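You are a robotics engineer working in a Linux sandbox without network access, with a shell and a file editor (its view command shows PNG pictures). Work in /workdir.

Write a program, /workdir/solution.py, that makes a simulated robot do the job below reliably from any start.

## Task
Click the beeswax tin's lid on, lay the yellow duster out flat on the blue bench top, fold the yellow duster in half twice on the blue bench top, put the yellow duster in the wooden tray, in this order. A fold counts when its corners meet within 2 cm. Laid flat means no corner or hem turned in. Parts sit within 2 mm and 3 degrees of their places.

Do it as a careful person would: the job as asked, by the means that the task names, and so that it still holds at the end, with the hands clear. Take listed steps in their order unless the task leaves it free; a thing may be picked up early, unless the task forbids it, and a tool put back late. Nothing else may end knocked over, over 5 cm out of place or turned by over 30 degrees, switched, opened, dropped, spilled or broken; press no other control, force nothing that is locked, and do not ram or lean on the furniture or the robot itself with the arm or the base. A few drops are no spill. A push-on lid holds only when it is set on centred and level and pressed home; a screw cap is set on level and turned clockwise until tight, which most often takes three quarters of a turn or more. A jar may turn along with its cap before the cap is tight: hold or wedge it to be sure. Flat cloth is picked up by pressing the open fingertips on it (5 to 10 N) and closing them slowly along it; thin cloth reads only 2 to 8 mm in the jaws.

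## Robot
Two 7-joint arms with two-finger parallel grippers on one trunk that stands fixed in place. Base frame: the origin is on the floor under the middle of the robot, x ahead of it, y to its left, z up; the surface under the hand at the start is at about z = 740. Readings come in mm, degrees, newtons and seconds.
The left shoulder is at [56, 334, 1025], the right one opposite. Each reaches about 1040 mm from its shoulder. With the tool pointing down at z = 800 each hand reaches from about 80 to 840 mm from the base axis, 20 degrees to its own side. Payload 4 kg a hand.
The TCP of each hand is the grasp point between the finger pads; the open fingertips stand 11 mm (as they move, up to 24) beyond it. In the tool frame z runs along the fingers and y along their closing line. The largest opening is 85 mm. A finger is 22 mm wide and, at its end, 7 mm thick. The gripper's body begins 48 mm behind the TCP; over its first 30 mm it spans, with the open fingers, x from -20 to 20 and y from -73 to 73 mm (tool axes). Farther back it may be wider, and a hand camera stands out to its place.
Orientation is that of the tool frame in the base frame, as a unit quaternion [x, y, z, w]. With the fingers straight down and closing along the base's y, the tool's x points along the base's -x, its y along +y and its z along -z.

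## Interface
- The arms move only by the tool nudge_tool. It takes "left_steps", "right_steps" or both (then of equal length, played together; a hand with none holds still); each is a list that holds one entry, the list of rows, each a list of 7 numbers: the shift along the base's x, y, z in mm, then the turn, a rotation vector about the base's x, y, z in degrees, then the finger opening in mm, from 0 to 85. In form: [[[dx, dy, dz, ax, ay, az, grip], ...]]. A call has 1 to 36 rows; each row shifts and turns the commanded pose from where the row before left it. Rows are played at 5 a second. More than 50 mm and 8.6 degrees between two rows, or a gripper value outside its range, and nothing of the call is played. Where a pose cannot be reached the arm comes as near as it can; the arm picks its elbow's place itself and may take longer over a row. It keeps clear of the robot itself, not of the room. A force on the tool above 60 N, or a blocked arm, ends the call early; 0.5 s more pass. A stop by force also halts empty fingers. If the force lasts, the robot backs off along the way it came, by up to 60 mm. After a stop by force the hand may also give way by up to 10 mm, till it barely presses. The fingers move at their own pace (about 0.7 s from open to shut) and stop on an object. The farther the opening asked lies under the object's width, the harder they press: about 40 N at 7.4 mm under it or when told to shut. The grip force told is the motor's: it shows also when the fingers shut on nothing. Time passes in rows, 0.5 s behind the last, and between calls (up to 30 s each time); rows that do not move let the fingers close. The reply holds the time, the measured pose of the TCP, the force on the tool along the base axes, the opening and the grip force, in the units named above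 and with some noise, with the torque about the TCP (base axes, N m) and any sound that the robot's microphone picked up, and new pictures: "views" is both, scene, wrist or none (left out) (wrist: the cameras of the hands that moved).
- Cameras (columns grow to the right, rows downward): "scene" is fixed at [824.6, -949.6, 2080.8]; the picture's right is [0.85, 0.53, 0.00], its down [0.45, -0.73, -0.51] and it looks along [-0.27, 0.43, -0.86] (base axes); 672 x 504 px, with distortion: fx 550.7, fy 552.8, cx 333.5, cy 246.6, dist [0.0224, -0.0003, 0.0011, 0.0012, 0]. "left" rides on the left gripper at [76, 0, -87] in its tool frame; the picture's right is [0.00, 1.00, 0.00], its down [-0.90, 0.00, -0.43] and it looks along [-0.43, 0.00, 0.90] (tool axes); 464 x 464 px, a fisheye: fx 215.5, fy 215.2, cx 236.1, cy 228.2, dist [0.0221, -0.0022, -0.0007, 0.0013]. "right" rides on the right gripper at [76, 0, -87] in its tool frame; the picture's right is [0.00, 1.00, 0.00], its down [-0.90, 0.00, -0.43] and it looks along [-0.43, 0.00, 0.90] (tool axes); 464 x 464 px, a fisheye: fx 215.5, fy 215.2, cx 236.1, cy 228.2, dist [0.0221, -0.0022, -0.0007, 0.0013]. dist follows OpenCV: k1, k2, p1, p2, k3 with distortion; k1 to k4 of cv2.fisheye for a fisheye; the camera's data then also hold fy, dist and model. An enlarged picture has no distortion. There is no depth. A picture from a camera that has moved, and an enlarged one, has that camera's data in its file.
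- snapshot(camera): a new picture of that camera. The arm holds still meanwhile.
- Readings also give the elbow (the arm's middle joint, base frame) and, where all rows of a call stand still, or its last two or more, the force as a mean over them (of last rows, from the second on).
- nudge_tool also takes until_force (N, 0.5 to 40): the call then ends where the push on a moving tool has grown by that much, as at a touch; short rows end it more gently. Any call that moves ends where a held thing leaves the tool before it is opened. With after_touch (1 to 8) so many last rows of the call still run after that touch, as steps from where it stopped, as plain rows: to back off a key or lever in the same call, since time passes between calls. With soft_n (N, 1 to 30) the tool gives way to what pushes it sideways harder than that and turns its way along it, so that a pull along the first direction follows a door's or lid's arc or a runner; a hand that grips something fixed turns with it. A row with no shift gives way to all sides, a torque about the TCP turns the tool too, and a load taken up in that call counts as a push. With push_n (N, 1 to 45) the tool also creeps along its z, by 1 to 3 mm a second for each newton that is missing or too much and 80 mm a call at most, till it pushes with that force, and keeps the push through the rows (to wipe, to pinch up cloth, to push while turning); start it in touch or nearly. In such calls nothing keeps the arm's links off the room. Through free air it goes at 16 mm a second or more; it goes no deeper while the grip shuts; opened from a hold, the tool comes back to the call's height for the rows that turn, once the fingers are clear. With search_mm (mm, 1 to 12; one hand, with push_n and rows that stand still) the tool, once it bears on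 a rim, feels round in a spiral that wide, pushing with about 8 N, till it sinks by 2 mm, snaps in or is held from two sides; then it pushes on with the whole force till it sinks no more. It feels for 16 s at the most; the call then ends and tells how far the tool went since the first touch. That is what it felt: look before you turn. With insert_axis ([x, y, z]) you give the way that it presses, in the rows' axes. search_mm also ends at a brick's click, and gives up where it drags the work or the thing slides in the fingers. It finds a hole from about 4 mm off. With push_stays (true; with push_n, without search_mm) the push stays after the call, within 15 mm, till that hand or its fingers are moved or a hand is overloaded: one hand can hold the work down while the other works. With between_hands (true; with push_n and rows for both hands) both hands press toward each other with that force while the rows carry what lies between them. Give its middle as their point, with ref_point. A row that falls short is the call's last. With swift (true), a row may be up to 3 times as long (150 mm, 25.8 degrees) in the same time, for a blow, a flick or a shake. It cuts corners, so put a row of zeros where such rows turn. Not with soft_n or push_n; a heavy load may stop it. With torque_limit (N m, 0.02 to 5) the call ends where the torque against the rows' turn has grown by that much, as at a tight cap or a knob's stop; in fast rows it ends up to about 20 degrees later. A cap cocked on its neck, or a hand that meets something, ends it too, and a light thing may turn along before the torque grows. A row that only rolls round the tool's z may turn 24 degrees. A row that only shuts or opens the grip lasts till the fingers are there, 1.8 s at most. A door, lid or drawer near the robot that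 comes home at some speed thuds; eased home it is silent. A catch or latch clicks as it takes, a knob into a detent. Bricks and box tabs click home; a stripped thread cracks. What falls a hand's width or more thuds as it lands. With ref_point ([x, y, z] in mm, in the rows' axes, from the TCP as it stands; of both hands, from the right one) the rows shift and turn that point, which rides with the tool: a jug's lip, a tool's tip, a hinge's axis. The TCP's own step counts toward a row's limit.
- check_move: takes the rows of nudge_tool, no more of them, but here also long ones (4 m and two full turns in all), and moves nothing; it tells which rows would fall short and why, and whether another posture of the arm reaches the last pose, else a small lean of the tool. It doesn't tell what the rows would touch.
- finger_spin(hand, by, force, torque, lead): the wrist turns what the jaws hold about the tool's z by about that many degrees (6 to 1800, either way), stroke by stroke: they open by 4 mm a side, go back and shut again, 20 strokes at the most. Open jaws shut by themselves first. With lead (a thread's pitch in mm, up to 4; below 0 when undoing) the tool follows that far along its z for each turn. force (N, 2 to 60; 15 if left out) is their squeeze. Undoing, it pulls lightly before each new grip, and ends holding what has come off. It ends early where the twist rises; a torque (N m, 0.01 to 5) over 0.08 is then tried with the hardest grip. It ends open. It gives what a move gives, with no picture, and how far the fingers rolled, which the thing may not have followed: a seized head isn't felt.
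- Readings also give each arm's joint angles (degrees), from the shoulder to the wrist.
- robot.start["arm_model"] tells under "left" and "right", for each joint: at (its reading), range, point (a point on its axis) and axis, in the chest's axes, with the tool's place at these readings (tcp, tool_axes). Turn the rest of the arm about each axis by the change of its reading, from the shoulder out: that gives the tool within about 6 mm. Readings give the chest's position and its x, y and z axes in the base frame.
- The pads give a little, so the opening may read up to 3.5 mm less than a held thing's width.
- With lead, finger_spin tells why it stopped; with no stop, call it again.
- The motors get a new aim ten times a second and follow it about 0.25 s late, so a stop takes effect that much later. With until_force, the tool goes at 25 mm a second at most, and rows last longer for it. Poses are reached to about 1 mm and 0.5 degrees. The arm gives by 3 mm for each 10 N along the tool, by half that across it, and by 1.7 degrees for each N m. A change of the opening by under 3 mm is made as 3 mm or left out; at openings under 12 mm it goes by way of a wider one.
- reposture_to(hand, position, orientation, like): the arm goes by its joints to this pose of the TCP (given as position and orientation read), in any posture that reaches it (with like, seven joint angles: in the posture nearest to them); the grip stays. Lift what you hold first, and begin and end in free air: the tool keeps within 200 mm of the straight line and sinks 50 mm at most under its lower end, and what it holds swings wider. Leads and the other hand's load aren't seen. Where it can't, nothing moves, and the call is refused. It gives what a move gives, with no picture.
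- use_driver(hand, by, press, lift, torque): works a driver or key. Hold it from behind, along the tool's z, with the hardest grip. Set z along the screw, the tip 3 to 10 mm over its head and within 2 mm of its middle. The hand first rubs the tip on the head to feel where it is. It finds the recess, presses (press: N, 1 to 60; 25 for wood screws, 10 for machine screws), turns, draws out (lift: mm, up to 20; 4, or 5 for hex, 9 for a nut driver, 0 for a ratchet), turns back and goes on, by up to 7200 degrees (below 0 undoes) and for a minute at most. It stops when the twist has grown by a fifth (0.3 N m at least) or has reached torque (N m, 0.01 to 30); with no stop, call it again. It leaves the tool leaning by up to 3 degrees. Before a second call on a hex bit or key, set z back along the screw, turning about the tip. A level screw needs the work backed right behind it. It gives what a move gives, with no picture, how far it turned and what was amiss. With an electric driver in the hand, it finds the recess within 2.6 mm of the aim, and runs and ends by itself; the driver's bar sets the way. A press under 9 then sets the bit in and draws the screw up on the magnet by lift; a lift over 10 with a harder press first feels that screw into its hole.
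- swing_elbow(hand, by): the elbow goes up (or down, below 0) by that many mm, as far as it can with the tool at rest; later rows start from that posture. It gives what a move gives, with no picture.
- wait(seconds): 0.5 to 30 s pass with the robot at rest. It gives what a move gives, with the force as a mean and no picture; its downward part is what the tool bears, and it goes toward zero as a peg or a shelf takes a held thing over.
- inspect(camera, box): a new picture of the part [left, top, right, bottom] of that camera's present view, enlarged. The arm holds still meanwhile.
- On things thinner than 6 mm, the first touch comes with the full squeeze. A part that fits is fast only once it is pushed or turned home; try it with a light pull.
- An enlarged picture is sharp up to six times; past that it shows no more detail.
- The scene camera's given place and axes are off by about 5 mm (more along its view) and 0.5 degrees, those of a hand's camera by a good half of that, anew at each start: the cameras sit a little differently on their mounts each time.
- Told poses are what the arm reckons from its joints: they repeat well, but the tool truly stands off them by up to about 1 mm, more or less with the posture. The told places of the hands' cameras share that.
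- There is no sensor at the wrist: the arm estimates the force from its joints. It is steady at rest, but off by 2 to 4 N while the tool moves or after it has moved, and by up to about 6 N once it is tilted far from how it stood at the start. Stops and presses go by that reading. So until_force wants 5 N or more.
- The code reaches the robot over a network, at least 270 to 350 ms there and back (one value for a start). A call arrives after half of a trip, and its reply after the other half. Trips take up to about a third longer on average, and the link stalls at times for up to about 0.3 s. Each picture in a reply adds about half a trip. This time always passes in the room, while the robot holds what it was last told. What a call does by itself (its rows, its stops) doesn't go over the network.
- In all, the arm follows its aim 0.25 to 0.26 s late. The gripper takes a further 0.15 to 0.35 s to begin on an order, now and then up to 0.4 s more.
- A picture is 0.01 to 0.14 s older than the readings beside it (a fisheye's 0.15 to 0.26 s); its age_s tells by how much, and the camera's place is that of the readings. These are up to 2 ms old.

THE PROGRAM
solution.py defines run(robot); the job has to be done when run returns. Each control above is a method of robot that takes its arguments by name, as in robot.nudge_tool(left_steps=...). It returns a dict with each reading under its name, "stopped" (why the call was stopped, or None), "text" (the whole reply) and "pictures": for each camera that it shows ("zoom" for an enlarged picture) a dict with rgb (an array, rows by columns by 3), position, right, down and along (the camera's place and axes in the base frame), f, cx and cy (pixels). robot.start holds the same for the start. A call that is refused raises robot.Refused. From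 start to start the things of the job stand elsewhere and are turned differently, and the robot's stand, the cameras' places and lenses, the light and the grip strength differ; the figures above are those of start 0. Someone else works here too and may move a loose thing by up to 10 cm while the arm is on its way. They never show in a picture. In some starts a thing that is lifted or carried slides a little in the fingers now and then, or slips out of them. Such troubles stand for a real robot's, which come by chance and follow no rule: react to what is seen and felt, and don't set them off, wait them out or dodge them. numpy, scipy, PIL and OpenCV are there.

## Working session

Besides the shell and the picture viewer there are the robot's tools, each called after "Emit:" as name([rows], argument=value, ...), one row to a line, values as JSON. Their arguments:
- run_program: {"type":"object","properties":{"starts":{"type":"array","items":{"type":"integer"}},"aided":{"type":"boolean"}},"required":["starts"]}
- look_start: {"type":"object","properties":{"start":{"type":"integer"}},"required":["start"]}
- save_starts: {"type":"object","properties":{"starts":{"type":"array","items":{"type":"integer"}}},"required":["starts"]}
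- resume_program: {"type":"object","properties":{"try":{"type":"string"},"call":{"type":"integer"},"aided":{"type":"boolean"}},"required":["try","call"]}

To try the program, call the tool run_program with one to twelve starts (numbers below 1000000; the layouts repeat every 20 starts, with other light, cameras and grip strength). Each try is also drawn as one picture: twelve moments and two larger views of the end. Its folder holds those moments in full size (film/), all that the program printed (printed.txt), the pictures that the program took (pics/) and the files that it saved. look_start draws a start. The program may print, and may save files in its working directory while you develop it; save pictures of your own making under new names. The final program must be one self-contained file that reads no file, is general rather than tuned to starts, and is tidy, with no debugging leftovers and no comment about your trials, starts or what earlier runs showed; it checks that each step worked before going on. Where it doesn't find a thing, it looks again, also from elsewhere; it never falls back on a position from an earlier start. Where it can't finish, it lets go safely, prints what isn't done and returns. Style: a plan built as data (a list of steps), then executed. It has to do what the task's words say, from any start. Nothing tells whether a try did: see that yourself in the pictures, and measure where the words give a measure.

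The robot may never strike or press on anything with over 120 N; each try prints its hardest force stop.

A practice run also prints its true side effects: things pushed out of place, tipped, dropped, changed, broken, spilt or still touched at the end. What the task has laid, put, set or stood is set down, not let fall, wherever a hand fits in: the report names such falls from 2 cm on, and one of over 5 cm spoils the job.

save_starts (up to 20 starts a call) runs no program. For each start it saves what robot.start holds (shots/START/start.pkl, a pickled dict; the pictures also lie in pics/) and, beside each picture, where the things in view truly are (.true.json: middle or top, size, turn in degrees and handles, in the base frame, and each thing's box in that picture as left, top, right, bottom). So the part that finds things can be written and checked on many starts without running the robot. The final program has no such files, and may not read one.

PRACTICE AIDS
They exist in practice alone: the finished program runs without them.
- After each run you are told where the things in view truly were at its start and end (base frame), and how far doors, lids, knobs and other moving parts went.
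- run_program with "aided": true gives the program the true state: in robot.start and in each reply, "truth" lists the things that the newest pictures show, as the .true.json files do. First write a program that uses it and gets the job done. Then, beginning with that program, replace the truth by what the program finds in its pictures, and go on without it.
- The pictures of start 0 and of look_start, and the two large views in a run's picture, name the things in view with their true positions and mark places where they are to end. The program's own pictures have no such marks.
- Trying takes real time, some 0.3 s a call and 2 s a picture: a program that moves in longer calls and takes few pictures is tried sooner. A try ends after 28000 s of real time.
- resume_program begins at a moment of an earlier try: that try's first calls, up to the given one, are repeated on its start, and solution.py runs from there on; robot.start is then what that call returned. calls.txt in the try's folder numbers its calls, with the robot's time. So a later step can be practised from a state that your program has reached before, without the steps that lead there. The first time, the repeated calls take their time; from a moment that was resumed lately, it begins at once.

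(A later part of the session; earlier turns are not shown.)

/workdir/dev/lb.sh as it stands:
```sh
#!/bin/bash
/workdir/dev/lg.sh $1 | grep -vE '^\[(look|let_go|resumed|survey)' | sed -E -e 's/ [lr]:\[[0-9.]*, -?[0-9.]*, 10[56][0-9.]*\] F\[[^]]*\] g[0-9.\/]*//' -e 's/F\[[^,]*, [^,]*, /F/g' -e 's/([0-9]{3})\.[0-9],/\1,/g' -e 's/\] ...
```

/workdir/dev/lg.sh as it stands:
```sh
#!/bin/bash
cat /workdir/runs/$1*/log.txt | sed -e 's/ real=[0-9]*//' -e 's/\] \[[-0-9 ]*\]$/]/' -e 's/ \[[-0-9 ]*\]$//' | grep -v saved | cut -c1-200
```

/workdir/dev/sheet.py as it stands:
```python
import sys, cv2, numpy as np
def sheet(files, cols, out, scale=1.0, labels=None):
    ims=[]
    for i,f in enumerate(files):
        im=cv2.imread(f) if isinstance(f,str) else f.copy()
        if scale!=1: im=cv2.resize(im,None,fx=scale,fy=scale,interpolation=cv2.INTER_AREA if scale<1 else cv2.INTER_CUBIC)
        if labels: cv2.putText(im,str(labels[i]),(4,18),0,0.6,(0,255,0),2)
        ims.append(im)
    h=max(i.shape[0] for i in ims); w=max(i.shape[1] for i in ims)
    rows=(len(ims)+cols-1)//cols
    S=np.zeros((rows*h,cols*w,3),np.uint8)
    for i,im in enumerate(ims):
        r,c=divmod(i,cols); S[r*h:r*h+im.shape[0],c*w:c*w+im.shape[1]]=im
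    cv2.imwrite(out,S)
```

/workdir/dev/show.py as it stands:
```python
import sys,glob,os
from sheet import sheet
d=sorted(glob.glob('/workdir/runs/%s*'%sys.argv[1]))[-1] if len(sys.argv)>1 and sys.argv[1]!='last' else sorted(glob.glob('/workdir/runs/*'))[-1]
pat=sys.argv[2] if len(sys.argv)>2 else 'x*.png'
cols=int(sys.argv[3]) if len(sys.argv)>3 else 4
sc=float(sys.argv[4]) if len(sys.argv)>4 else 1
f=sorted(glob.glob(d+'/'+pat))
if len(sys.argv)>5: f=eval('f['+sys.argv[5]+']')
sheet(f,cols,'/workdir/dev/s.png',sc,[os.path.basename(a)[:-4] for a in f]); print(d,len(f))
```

```bash
cd /workdir/dev; ./lg.sh 020 | grep sweep | cut -c1-150; ./lb.sh 020 | grep -v sweep; python3 show.py 020 'x*.png' 5 0.7
```

```text
[sweep] t=187.8 #11 l:[449.9, 86.0, 767.5] F[0.6, 0.0, 0.1] g20.1/0.0 r:[603.4, -85.9, 766.6] F[-0.5, -0.1, -0.2] g19.5/0.0
[sweep] t=189.7 #12 l:[450.5, 85.9, 765.4] F[-0.7, -0.9, 5.1] g20.1/0.1 r:[604.3, -85.3, 765.1] F[-2.4, -0.9, 6.7] g20.1/0.1
[sweep] t=191.0 #13 l:[450.5, 85.9, 765.4] F[-0.7, -1.1, 4.9] g20.1/0.1 r:[604.3, -85.3, 765.1] F[-2.4, -0.8, 6.7] g20.1/0.1
[sweep] t=192.1 #14 l:[450.0, 86.3, 766.7] F[-0.7, -1.0, 0.0] g20.1/0.0 r:[604.3, -85.3, 765.1] F[-2.5, -0.9, 6.8] g20.1/0.1
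[sweep] t=193.1 #15 l:[450.6, 87.0, 767.0] F[-1.1, -0.4, 0.2] g20.1/0.0 r:[604.3, -85.3, 765.1] F[-2.5, -0.9, 6.8] g20.1/0.1
[sweep] t=195.6 #16 l:[366.0, 182.3, 767.4] F[-0.1, -2.2, 1.0] g20.1/0.2 r:[604.3, -85.3, 765.1] F[-2.6, -1.0, 6.9] g20.1/0.1
[sweep] t=196.9 #17 l:[365.6, 182.4, 838.2] F[1.0, -1.1, 0.1] g20.1/0.1 r:[603.6, -85.9, 830.3] F[-1.2, -0.4, -2.0] g20.1/0.1
   cloth [[389, -156, 749], [714, -146, 745], [700, 186, 741], [430, 104, 744]] 761.0 0.96
   SEEN area 1.00 hemmed 0.94 inner 320 flat False [261.7 328.  333.8 339.5] [ 392.8 -155.2  720.7 -146.7  704.6  186.7  374.8  105.9]
   flaps [(array([433, 105.7]), array([409, 132.7]))]
   check: every row is in reach
   cloth [[384, -153, 748], [714, -145, 745], [700, 188, 741], [367, 171, 748]] 749.0 1.0
   SEEN area 1.05 hemmed 1.00 inner 0 flat True [333.  334.9 337.8 338.6] [ 385.  -157.2  719.7 -146.2  703.2  191.1  365.   175.2]
   flaps
[pinch] t=207.5 #24 l:[535, 164, 766.2] F0.8 g44.7/0.1 r:[549, -134, 766.5] F-0.5 g44.1/0.0
[pinch] t=209.8 #25 l:[536, 164, 763.4] F8.1 g44.4/0.9 r:[550, -134, 763.0] F8.1 g44.7/1.7
[pinch] t=216.7 #26 l:[535, 164, 765.8] F8.9 g3.3/4.1 r:[549, -133, 765.3] F6.7 g3.3/6.0
[pinch] t=218.4 #27 l:[535, 164, 766.1] F1.3 g2.7/3.2 r:[549, -134, 765.5] F2.4 g2.7/5.4
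[pinch] t=219.9 #28 l:[535, 164, 766.0] F2.8 g3.9/0.1 r:[549, -134, 765.5] F2.5 g2.7/5.3
[pinch] t=221.2 #29 l:[535, 164, 765.9] F3.2 g2.4/21.1 r:[549, -134, 765.5] F2.4 g2.7/5.7
   cloth [[406, -155, 746], [698, -146, 745], [684, 189, 741], [390, 173, 748]] 758.0 0.9
   check: every row is in reach
   can True
[follow] t=226.9 #32 l:[780, -112, 954.1] F-1.5 g2.4/20.6 r:[512, -219, 956.3] F-1.1 g2.7/4.9
   cloth [[497, -204, 789], [507, -237, 780], [820, -123, 792], [796, -96, 793]] 952.0 0.13
[follow] t=232.0 #35 l:[701, 126, 769.1] F0.1 g2.4/20.6 r:[423, 25.0, 769.4] F1.0 g3.3/5.6
[xfold1] t=234.2 #36 l:[701, 126, 769.0] F-0.3 g24.3/0.1 r:[423, 25.1, 769.6] F0.2 g24.0/0.0
[xfold1] t=236.1 #37 l:[691, 154, 859.4] F0.3 g24.3/0.0 r:[413, 52.3, 859.4] F-1.7 g24.0/0.0
   cloth [[456, -115, 741], [457, -122, 747], [771, -10, 741], [745, 0, 741]] 758.0 0.51
   SEEN area 0.53 hemmed 0.68 inner 0 flat False [162.  337.7 170.8 339.3] [ 457.7 -124.2  775.    -8.4  716.4  152.   400.8   27.4]
   MISMATCH1 [-26.  10.] [ 1. -7.]
   check: right hand would fall short: row 7 (row 7: joint 4 at its end (1 is at the shoulder); short by 27.0 mm and 0.0 degrees; another posture of t
   can False open edge at [607.2 -61.8] wide 161.6169294230355
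[pinch] t=247.6 #45 l:[552, 81.3, 769.2] F-0.7 g44.4/0.1 r:[600, -47.3, 768.4] F-0.3 g44.1/0.0
[pinch] t=249.4 #46 l:[554, 78.8, 765.8] F8.5 g45.3/1.0 r:[601, -44.0, 764.3] F8.1 g44.7/1.8
[pinch] t=256.3 #47 l:[556, 77.6, 768.1] F10.3 g7.2/5.5 r:[602, -42.0, 766.6] F9.7 g3.3/20.8
[pinch] t=258.1 #48 l:[555, 78.2, 768.2] F4.3 g5.7/2.2 r:[601, -42.7, 766.7] F4.1 g3.3/21.2
[pinch] t=259.9 #49 l:[554, 78.2, 768.1] F5.1 g5.1/3.5 r:[601, -42.7, 766.7] F4.1 g3.3/21.0
[pinch] t=265.7 #50 l:[554, 78.1, 768.0] F3.8 g5.1/3.6 r:[601, -42.7, 766.7] F4.1 g3.3/20.9
   cloth [[477, -109, 741], [495, -114, 748], [752, -19, 741], [726, -7, 741]] 762.0 0.45
[follow] t=268.3 #52 l:[564, 89.8, 927.1] F-1.2 g2.1/21.3 r:[613, -44.6, 925.6] F-1.1 g3.3/20.7
     > stopped in row 6 (left hand): the held thing left the tool; the commanded pose is now the measured one
[follow] t=270.6 #53 l:[665, 125, 958.2] F0.3 g2.1/20.9 r:[691, -12.6, 951.2] F-1.8 g3.3/20.4
     > right hand out of reach, approached as far as the arm can: row 3 (row 3: joint 4 at its end (1 is at the shoulder); short by 25.0 mm and 0.0 de
   cloth [[691, -40, 782], [668, -46, 798], [719, -38, 779], [691, -29, 785]] 945.0 0.07
[follow] t=274.5 #55 l:[448, 44.0, 774.6] F0.8 g2.1/20.7 r:[498, -86.1, 774.8] F1.0 g3.3/20.4
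[xfold2] t=276.0 #56 l:[448, 43.9, 774.8] F0.7 g27.9/0.1 r:[497, -85.0, 774.9] F0.3 g27.9/0.2
[xfold2] t=278.6 #57 l:[421, 32.7, 864.9] F0.4 g27.9/0.1 r:[470, -95.8, 864.3] F-1.6 g27.9/0.1
   cloth [[628, -68, 741], [597, -84, 741], [639, -74, 753], [629, -57, 746]] 772.0 0.26
   SEEN area 0.28 hemmed 0.53 inner 0 flat False [168.9 175.5 170.6 171. ] [ 476.2 -125.2  644.9  -76.5  602.    88.6  438.3   39.4]
   MISMATCH2 44.81071300481616
/workdir/runs/020_start7 8
```

View /workdir/dev/s.png

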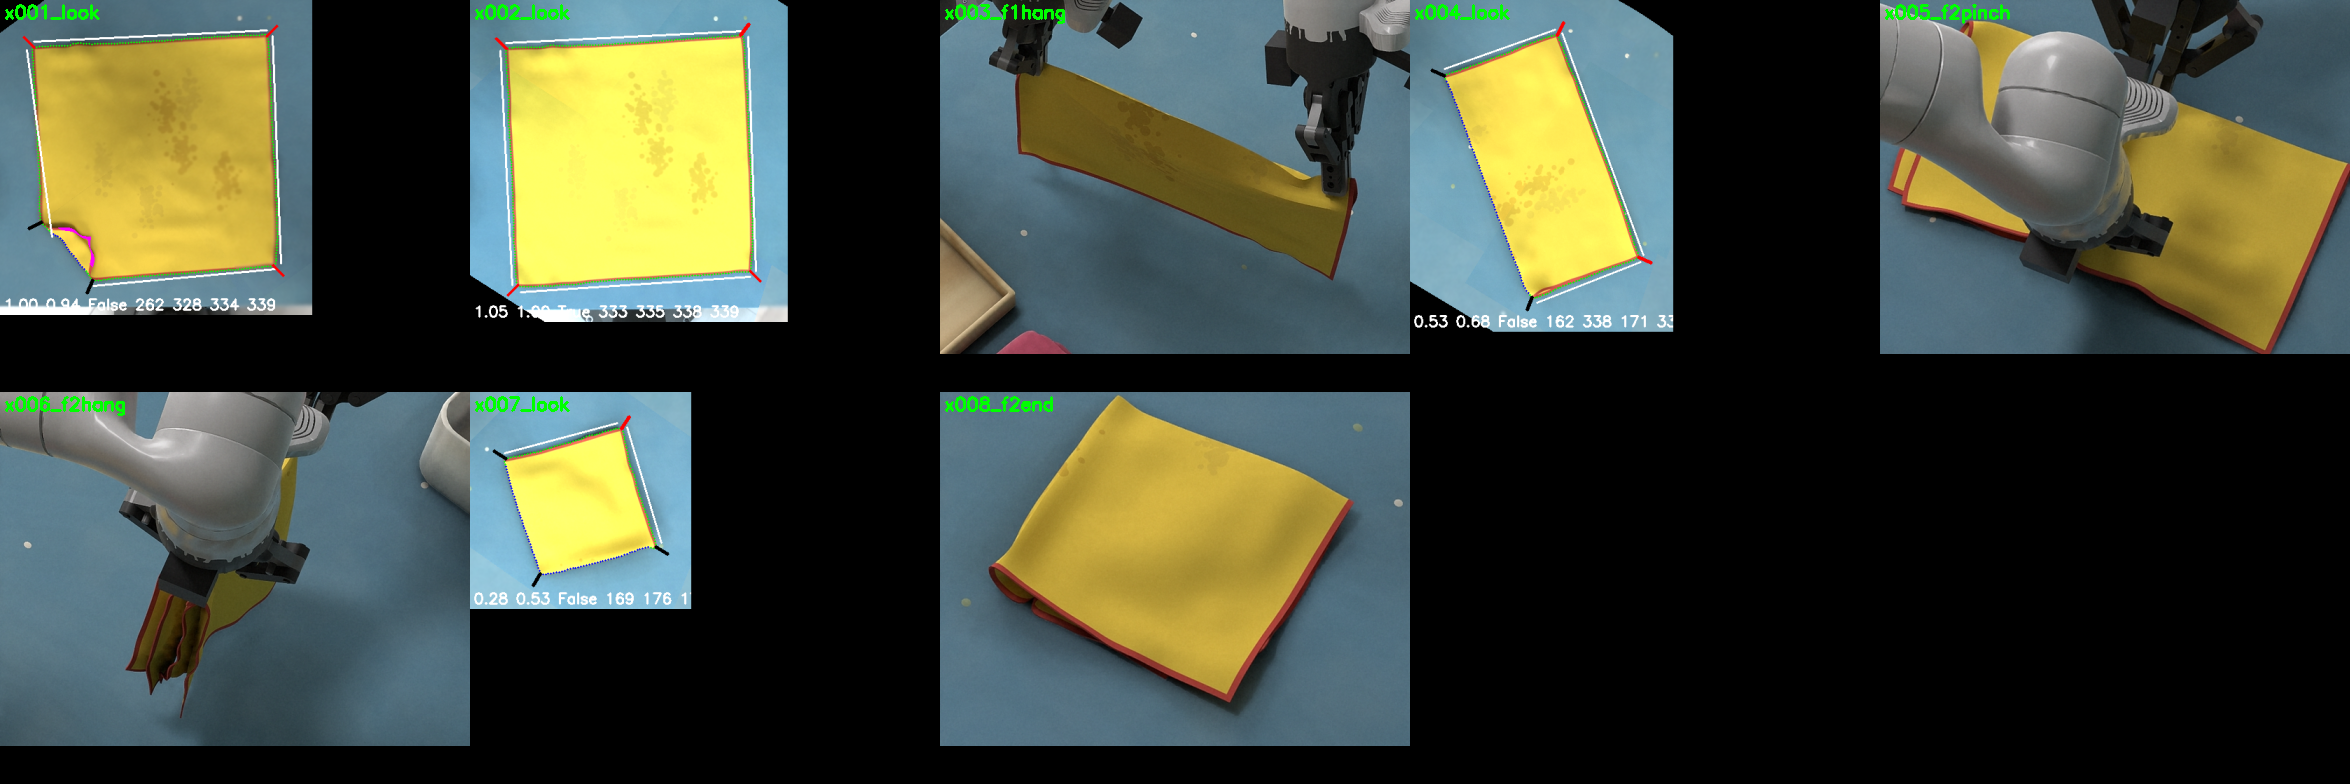

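```bash
cd /workdir/dev; ls; wc -l *.py
```

```text
act.py
brief.py
colors.py
core.py
d.png
dbg.py
draw.py
e1.py
e10.py
e11.py
e12.py
e13.py
e14.py
e2.py
e3.py
e4.py
e5.py
e6.py
e7.py
e8.py
e9.py
heaps.py
kin.py
lb.sh
lg.sh
looks.py
mk.sh
multi.py
s.png
scene0.png
scene12.png
scene18.png
scene6.png
see.py
sheet.py
show.py
t1.py
t2.py
x6.py
xl2.py
xlib.py
xr.py
  336 act.py
   12 brief.py
   19 colors.py
  212 core.py
   46 dbg.py
   12 draw.py
   28 e1.py
   29 e10.py
    8 e11.py
    7 e12.py
   12 e13.py
    6 e14.py
   15 e2.py
   20 e3.py
   35 e4.py
   29 e5.py
   24 e6.py
   17 e7.py
    7 e8.py
   21 e9.py
   14 heaps.py
   18 kin.py
   14 looks.py
    9 multi.py
  185 see.py
   14 sheet.py
    9 show.py
   11 t1.py
   13 t2.py
   26 x6.py
   72 xl2.py
   72 xlib.py
   91 xr.py
 1443 total
```

```bash
cd /workdir/dev; cat core.py; cat see.py
```

```text
"""Close the beeswax tin, lay the duster flat, fold it twice and put it in the tray.

Lengths are in mm and angles in degrees, in the robot's base frame.
"""
import itertools
from collections import namedtuple

import cv2
import numpy as np
from scipy import ndimage
from scipy.spatial.transform import Rotation

HANDS = ("left", "right")
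SIDE = {"left": 1, "right": -1}
SHOULDER = {"left": np.array([60.0, 330.0, 1025.0]), "right": np.array([60.0, -330.0, 1025.0])}
UP = np.array([0.0, 0.0, 1.0])
FINGER = 23.0           # from the TCP to the ends of the shut fingers
WRIST = 333.0           # from there back to the wrist
REACH = (285.0, 705.0)  # comfortable distances of the wrist from its shoulder
CAMERA = np.array([76.0, 0.0, -110.0])  # hand camera from the fingertips, in tool axes
BENCH = 740.0           # height of the bench top
BENCH_DEPTH = 570.0     # how far back from its front edge it may be used
DUSTER = 332.0          # length of the duster's side
HEM_TINT = np.array([0.82, 0.35, 0.88])  # colour of its hem, as shares of its yellow


class Setback(Exception):
    """An attempt went wrong in a way that a fresh look and another try may mend."""


# ---------------------------------------------------------------- geometry

def norm(v):
    return np.linalg.norm(v, axis=-1)


def unit(v):
    return np.asarray(v, float) / max(norm(v), 1e-9)


def heading(angle):
    return np.array([np.cos(np.radians(angle)), np.sin(np.radians(angle))])


def azimuth(v):
    return float(np.degrees(np.arctan2(v[1], v[0])))


def wrap(angle):
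    return (angle + 180.0) % 360.0 - 180.0


def across(v):
    """The vector turned a quarter turn to the left."""
    return np.array([-v[1], v[0]])


def above(xy, height):
    return np.array([xy[0], xy[1], BENCH + height])


class Pose(namedtuple("Pose", "tip yaw lean")):
    """A hand's pose: where its fingertips are, the azimuth of its camera's side,
    and the level vector (in degrees) by which its fingers lean off straight down."""

    def rotation(self):
        tilt = Rotation.from_rotvec([self.lean[1], -self.lean[0], 0.0], degrees=True)
        return tilt * Rotation.from_euler("xz", [180.0, self.yaw], degrees=True)

    def tcp(self):
        return self.tip - self.rotation().apply([0.0, 0.0, FINGER])

    def shifted(self, by):
        return Pose(self.tip + by, self.yaw, self.lean)

    def towards(self, other, share):
        return Pose(*(a + (b - a) * share for a, b in zip(self, other)))


def outward(hand, point):
    """Azimuth from the shoulder to a point; the wrist's roll is centred with the camera on this side."""
    return azimuth(point[:2] - SHOULDER[hand][:2])


def overreach(hand, tip, lean):
    angle = np.radians(norm(lean))
    wrist = tip - WRIST * np.r_[np.sin(angle) * unit(lean), -np.cos(angle)]
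    distance = norm(wrist - SHOULDER[hand])
    return max(distance - REACH[1], REACH[0] - distance, 0.0)


def free_pose(hand, tip, yaw, least=0.0):
    """The most upright pose that reaches a point with ease, leaning along the arm."""
    way = heading(outward(hand, tip))
    least = max(least, (tip[2] - 1030.0) / 4.5)
    leans = sorted(np.arange(least if least > 0 else -25.0, 66.0), key=abs)
    return Pose(tip, yaw, way * min(leans, key=lambda a: overreach(hand, tip, way * a)))


def level_pose(hand, tip, yaw):
    """The most upright pose that reaches a point with both fingertips equally high, or None."""
    for angle in sorted(range(-24, 25, 2), key=abs):
        if overreach(hand, tip, heading(yaw) * angle) == 0:
            return Pose(tip, yaw, heading(yaw) * angle)
    return None


def yaw_for(hand, point, closing, then=0.0):
    """The yaw that closes the jaws along a direction and leaves room to turn on by `then`."""
    centre = outward(hand, point) - then / 2
    return centre + (azimuth(closing) - centre) % 180.0 - 90.0


# ---------------------------------------------------------------- moving

class Arms:
    """The robot's two arms, moved through lists of poses."""

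    def __init__(self, robot):
        self.robot = robot
        self.state = dict(robot.start)
        self.opening = {hand: 85.0 for hand in HANDS}

    def call(self, control, **arguments):
        reply = getattr(self.robot, control)(**arguments)
        self.state.update(reply)
        return reply

    def gap(self, hand):
        return self.state[hand + "_finger_gap"]

    def squeeze(self, hand):
        return self.state[hand + "_grip_force"]

    def pose(self, hand):
        rotation = Rotation.from_quat(self.state[hand + "_orientation"])
        along = rotation.apply(UP)
        tip = np.array(self.state[hand + "_position"]) + FINGER * along
        lean = unit(along[:2]) * np.degrees(np.arccos(np.clip(-along[2], -1, 1)))
        yaw = azimuth((rotation * Pose(tip, 0.0, lean).rotation().inv()).apply([1.0, 0.0, 0.0]))
        centre = outward(hand, tip)
        return Pose(tip, centre + wrap(yaw - centre), lean)

    def rows(self, paths, speed, turn, tilting=8.0):
        """Rows that lead each hand through its poses, the hands keeping in step."""
        now = {hand: self.pose(hand) for hand in paths}
        rows = {hand: [] for hand in paths}
        legs = [dict(zip(paths, poses)) for poses in zip(*paths.values())]
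        for leg, pace in zip(legs, np.broadcast_to(speed, len(legs))):
            count = 1
            for hand, goal in leg.items():
                tilt = norm(goal.lean - now[hand].lean)
                swing = np.hypot(goal.yaw - now[hand].yaw, tilt)
                count = max(count, 5 * norm(goal.tip - now[hand].tip) / pace, swing / turn, tilt / tilting)
            shares = np.linspace(0, 1, int(np.ceil(count)) + 1)
            for hand, goal in leg.items():
                poses = [now[hand].towards(goal, share) for share in shares]
                for a, b in zip(poses, poses[1:]):
                    spin = (b.rotation() * a.rotation().inv()).as_rotvec(degrees=True)
                    rows[hand].append([*(b.tcp() - a.tcp()), *spin, self.opening[hand]])
                now[hand] = goal
        return rows

    @staticmethod
    def steps(rows, part=slice(None)):
        return {hand + "_steps": [np.round(own[part], 3).tolist()] for hand, own in rows.items()}

    def play(self, rows, **options):
        every = np.concatenate(list(rows.values()))
        if norm(every[:, :3]).max() > 49.5 or norm(every[:, 3:6]).max() > 8.5:
            options["swift"] = True
        for first in range(0, len(every) // len(rows), 36):
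            reply = self.call("nudge_tool", **self.steps(rows, slice(first, first + 36)), **options)
            if reply["stopped"]:
                break
        return reply

    def move(self, paths, speed=200.0, turn=8.0):
        """Move through free air; a move that is cut short is a setback."""
        reply = self.play(self.rows(paths, speed, turn))
        miss = max(norm(self.pose(hand).tip - path[-1].tip) for hand, path in paths.items())
        if reply["stopped"] or miss > 20:
            raise Setback(reply["stopped"] or "an arm fell short of its goal")

    def can_move(self, paths):
        reply = self.call("check_move", **self.steps(self.rows(paths, 2000.0, 60.0, 60.0)))
        return "short" not in reply["text"]

    def stay(self, hands, count=1, opening=None, **options):
        """Rows that stand still, to press or to work the fingers."""
        if opening is not None:
            self.opening.update(dict.fromkeys(hands, opening))
        return self.play({hand: [[0.0] * 6 + [self.opening[hand]]] * count for hand in hands}, **options)


# ---------------------------------------------------------------- cameras

def project(picture, points):
    """Pixel coordinates of points in the base frame."""
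    axes = np.array([picture["right"], picture["down"], picture["along"]])
    local = (points - np.asarray(picture["position"])) @ axes.T
    k = picture.get("dist")
    if picture.get("model") == "fisheye":
        radius = norm(local[..., :2]) + 1e-9
        angle = np.arctan2(radius, local[..., 2])
        scale = angle * np.polyval([k[3], k[2], k[1], k[0], 1.0], angle ** 2) / radius
    else:
        scale = 1.0 / np.maximum(local[..., 2], 1e-3)
        if picture.get("model") == "radial":
            scale = scale * np.polyval([k[1], k[0], 1.0], (norm(local[..., :2]) * scale) ** 2)
    focal = [picture["f"], picture.get("fy", picture["f"])]
    return local[..., :2] * scale[..., None] * focal + [picture["cx"], picture["cy"]]
class TopView:
    """Pictures redrawn, each over the one before, as a map of a level plane with columns along x and rows along y."""

    def __init__(self, pictures, low, high, step=1.0, height=0.0):
        self.low, self.step = np.asarray(low, float), step
        self.points = np.dstack(np.meshgrid(*(np.arange(a, b, step) for a, b in zip(low, high))))
        plane = np.dstack([self.points, np.full(self.points.shape[:2], BENCH + height)])
        self.rgb = np.zeros(plane.shape, np.uint8)
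        self.seen = np.zeros(plane.shape[:2], bool)
        for picture in pictures:
            pixels = project(picture, plane).astype(np.float32)
            seen = np.all((pixels > 1) & (pixels < np.subtract(picture["rgb"].shape[1::-1], 2)), axis=-1)
            if picture.get("model") == "fisheye":
                from_middle = pixels - [picture["cx"], picture["cy"]]
                seen &= (norm(from_middle) < 215) & (from_middle[..., 1] < 24)
            rgb = cv2.remap(cv2.GaussianBlur(picture["rgb"], (0, 0), 0.5), pixels, None, cv2.INTER_LINEAR)
            shared = seen & self.seen
            gain = self.rgb[shared].sum(axis=0) / (rgb[shared].sum(axis=0) + 1.0) if shared.any() else 1.0
            self.rgb[seen] = np.clip(rgb[seen] * gain, 0, 255)
            self.seen |= seen
        hue, saturation, value = cv2.split(cv2.cvtColor(self.rgb, cv2.COLOR_RGB2HSV))
        self.blue = (hue > 82) & (hue < 118) & (saturation > 35) & (value > 25)
        self.yellow = (hue > 13) & (hue < 38) & (saturation > 125) & (value > 40)

    def place(self, pixels):
        return self.low + self.step * np.asarray(pixels, float)

    def read(self, layer, points):
        pixels = np.round((points - self.low) / self.step).astype(int)
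        pixels = np.clip(pixels, 0, [layer.shape[1] - 1, layer.shape[0] - 1])
        return layer[pixels[..., 1], pixels[..., 0]]

    def depth(self, mask):
        """How far each place lies inside a mask."""
        return np.minimum(cv2.distanceTransform(mask.astype(np.uint8), cv2.DIST_L2, 5), 1e4) * self.step

    def grown(self, mask, by):
        return self.depth(~mask) <= by if by > 0 else self.depth(mask) > -by

    def cloth(self, bench):
        """Masks of the duster (the largest yellow patch on the bench, with its hem) and of its red hem."""
        solid = self.grown(self.grown(self.yellow & bench.covers(self.points, 25), -3), 3)
        body = largest(self.grown(solid, 7)) & solid
        around = self.grown(body, 60) & self.blue
        if not body.any() or not around.any():
            return body, body
        yellow, blue = np.median(self.rgb[body], axis=0), np.median(self.rgb[around], axis=0)
        shares = self.rgb @ np.linalg.pinv([yellow, blue, yellow * HEM_TINT])
        shares /= np.maximum(shares.sum(axis=-1, keepdims=True), 0.2)
        mask = filled(largest(self.grown(body, 11) & (shares[..., 1] < 0.5) & (shares[..., 0] + shares[..., 2] > 0.3)))
        return mask, mask & (shares[..., 2] > 0.3)


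def largest(mask):
    count, labels, stats, _ = cv2.connectedComponentsWithStats(mask.astype(np.uint8))
    return labels == 1 + np.argmax(stats[1:, cv2.CC_STAT_AREA]) if count > 1 else mask


def contours(mask):
    found, _ = cv2.findContours(mask.astype(np.uint8), cv2.RETR_EXTERNAL, cv2.CHAIN_APPROX_NONE)
    return [contour[:, 0] for contour in found]


def filled(mask):
    return cv2.fillPoly(np.zeros(mask.shape, np.uint8), contours(mask), 1) > 0 if mask.any() else mask


class Duster:
    """The duster as one view from above shows it. Its outline runs anticlockwise."""

    SPACING = 4.0

    def __init__(self, view, bench):
        self.view = view
        self.mask, red = view.cloth(bench)
        self.red = red
        self.area = self.mask.sum() * view.step ** 2
        if self.area < 8000:
            raise Setback("the duster is not in view")
        self.centre = view.points[self.mask].mean(axis=0)
        contour = ndimage.gaussian_filter1d(view.place(contours(self.mask)[0][::-1]), 1.5, axis=0, mode="wrap")
        travel = np.r_[0, np.cumsum(norm(np.diff(contour, axis=0)))]
        self.outline = contour[np.searchsorted(travel, np.arange(0, travel[-1], self.SPACING))]
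        self.hemmed = ndimage.median_filter(view.read(view.grown(red, 4.5), self.outline), 5, mode="wrap")
        self.inner_hem = red & view.grown(self.mask, -11)
        self.from_inner_hem = view.depth(~self.inner_hem)

    def stretch(self, first, count):
        return (first + np.arange(count)) % len(self.outline)

    def angles(self, reach):
        """The inner angle at each point of the outline, and the direction that halves it."""
        ahead, behind = (np.roll(self.outline, shift, axis=0) - self.outline for shift in (-reach, reach))
        ahead, behind = (np.degrees(np.arctan2(way[:, 1], way[:, 0])) for way in (ahead, behind))
        inner = (behind - ahead) % 360
        return inner, ahead + inner / 2

    def hems(self, shortest):
        """Lengths of hem on the outline that turn no corner, as lists of points, the longest first."""
        smooth = self.hemmed & (abs(self.angles(5)[0] - 180) < 38)
        start = int(np.argmin(smooth))
        labels, count = ndimage.label(np.roll(smooth, -start))
        runs = []
        for label in range(1, count + 1):
            places = np.flatnonzero(labels == label)
            run = self.outline[self.stretch(start + places[0] - 3, len(places) + 6)]
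            while len(run) > 12 and bow(run) > 0.11:
                run = min(run[2:], run[:-2], key=bow)
            if norm(run[-1] - run[0]) >= shortest:
                runs.append(run)
        return sorted(runs, key=len, reverse=True)

    def tips(self):
        """The outline's points that stick out: place, way inward, and whether each is a hemmed corner."""
        angles, halfway = self.angles(9)
        sharpest = (angles == ndimage.minimum_filter1d(angles, 13, mode="wrap")) & (angles < 150)
        return [(self.outline[i], heading(halfway[i]),
                 bool(self.hemmed[self.stretch(i - 9, 19)].all() and 65 < angles[i] < 115))
                for i in np.flatnonzero(sharpest)]

    def corners(self):
        """The four corners of the rectangle that the outline comes nearest to, anticlockwise."""
        box = cv2.boxPoints(cv2.minAreaRect(self.outline.astype(np.float32)))
        box = box[np.argsort([azimuth(corner - self.centre) for corner in box])]
        return np.array([self.outline[np.argmax(self.outline @ unit(unit(corner - box[i - 1]) + unit(corner - box[i - 3])))]
                         for i, corner in enumerate(box)])

    def flaps(self):
        """Hem that lies turned in on top: for each piece, its innermost point and the edge next to that."""
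        depth = self.view.depth(self.mask) * self.red
        labels, count = ndimage.label(depth > 10)
        found = []
        for label in range(1, count + 1):
            if (labels == label).sum() * self.view.step ** 2 > 15:
                tip = self.view.points[ndimage.maximum_position(depth, labels, label)]
                found.append((tip, self.outline[np.argmin(norm(self.outline - tip))]))
        return found

    def lies_flat(self):
        corners = self.corners()
        sides = norm(corners - np.roll(corners, 1, axis=0))
        diagonals = norm(corners[:2] - corners[2:])
        return (sides.min() > 0.94 * DUSTER and diagonals.min() > 0.955 * DUSTER * 2 ** 0.5
                and self.area > 0.94 * DUSTER ** 2 and self.hemmed.mean() > 0.96
                and self.inner_hem.sum() * self.view.step ** 2 < 25)


def bow(points):
    """How far a line of points strays from its chord, as a share of the chord."""
    chord = points[-1] - points[0]
    return np.abs((points - points[0]) @ across(chord)).max() / max(chord @ chord, 1.0)


class Bench:
    """A map of where the bench top is bare, kept up from every picture of the hand cameras."""

    LOW, HIGH, STEP = (150.0, -800.0), (1110.0, 800.0), 4.0

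    def __init__(self, pictures):
        views = [TopView([picture], self.LOW, self.HIGH, self.STEP) for picture in pictures]
        top = largest(np.any([view.blue & view.seen for view in views], axis=0))
        if top.sum() * self.STEP ** 2 < 150000:
            raise Setback("the bench top is not in view")
        x, y = views[0].points[..., 0], views[0].points[..., 1]
        self.front = float(np.percentile(x[0, top.argmax(axis=1)][top.sum(axis=1) > 20], 20))
        self.ends = np.percentile(y[top & (x < self.front + 300)], [0.2, 99.8])
        self.bare = abs(y) < 300
        for picture in pictures:
            self.update(picture)

    def update(self, picture):
        view = self.view = TopView([picture], self.LOW, self.HIGH, self.STEP)
        cloth = view.cloth(self)[0]
        fresh = view.seen & ~view.grown(cloth, 8) if cloth.sum() * self.STEP ** 2 > 8000 else view.seen
        self.bare[fresh] = view.grown(view.grown(view.blue, 8), -8)[fresh]
        self.room = view.depth(self.bare & self.covers(view.points))

    def covers(self, points, overhang=0.0):
        x, y = points[..., 0], points[..., 1]
        return (x > self.front - overhang) & (x < self.front + BENCH_DEPTH) & (y > self.ends[0]) & (y < self.ends[1])

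    def clearance(self, points):
        return self.view.read(self.room, points)
```

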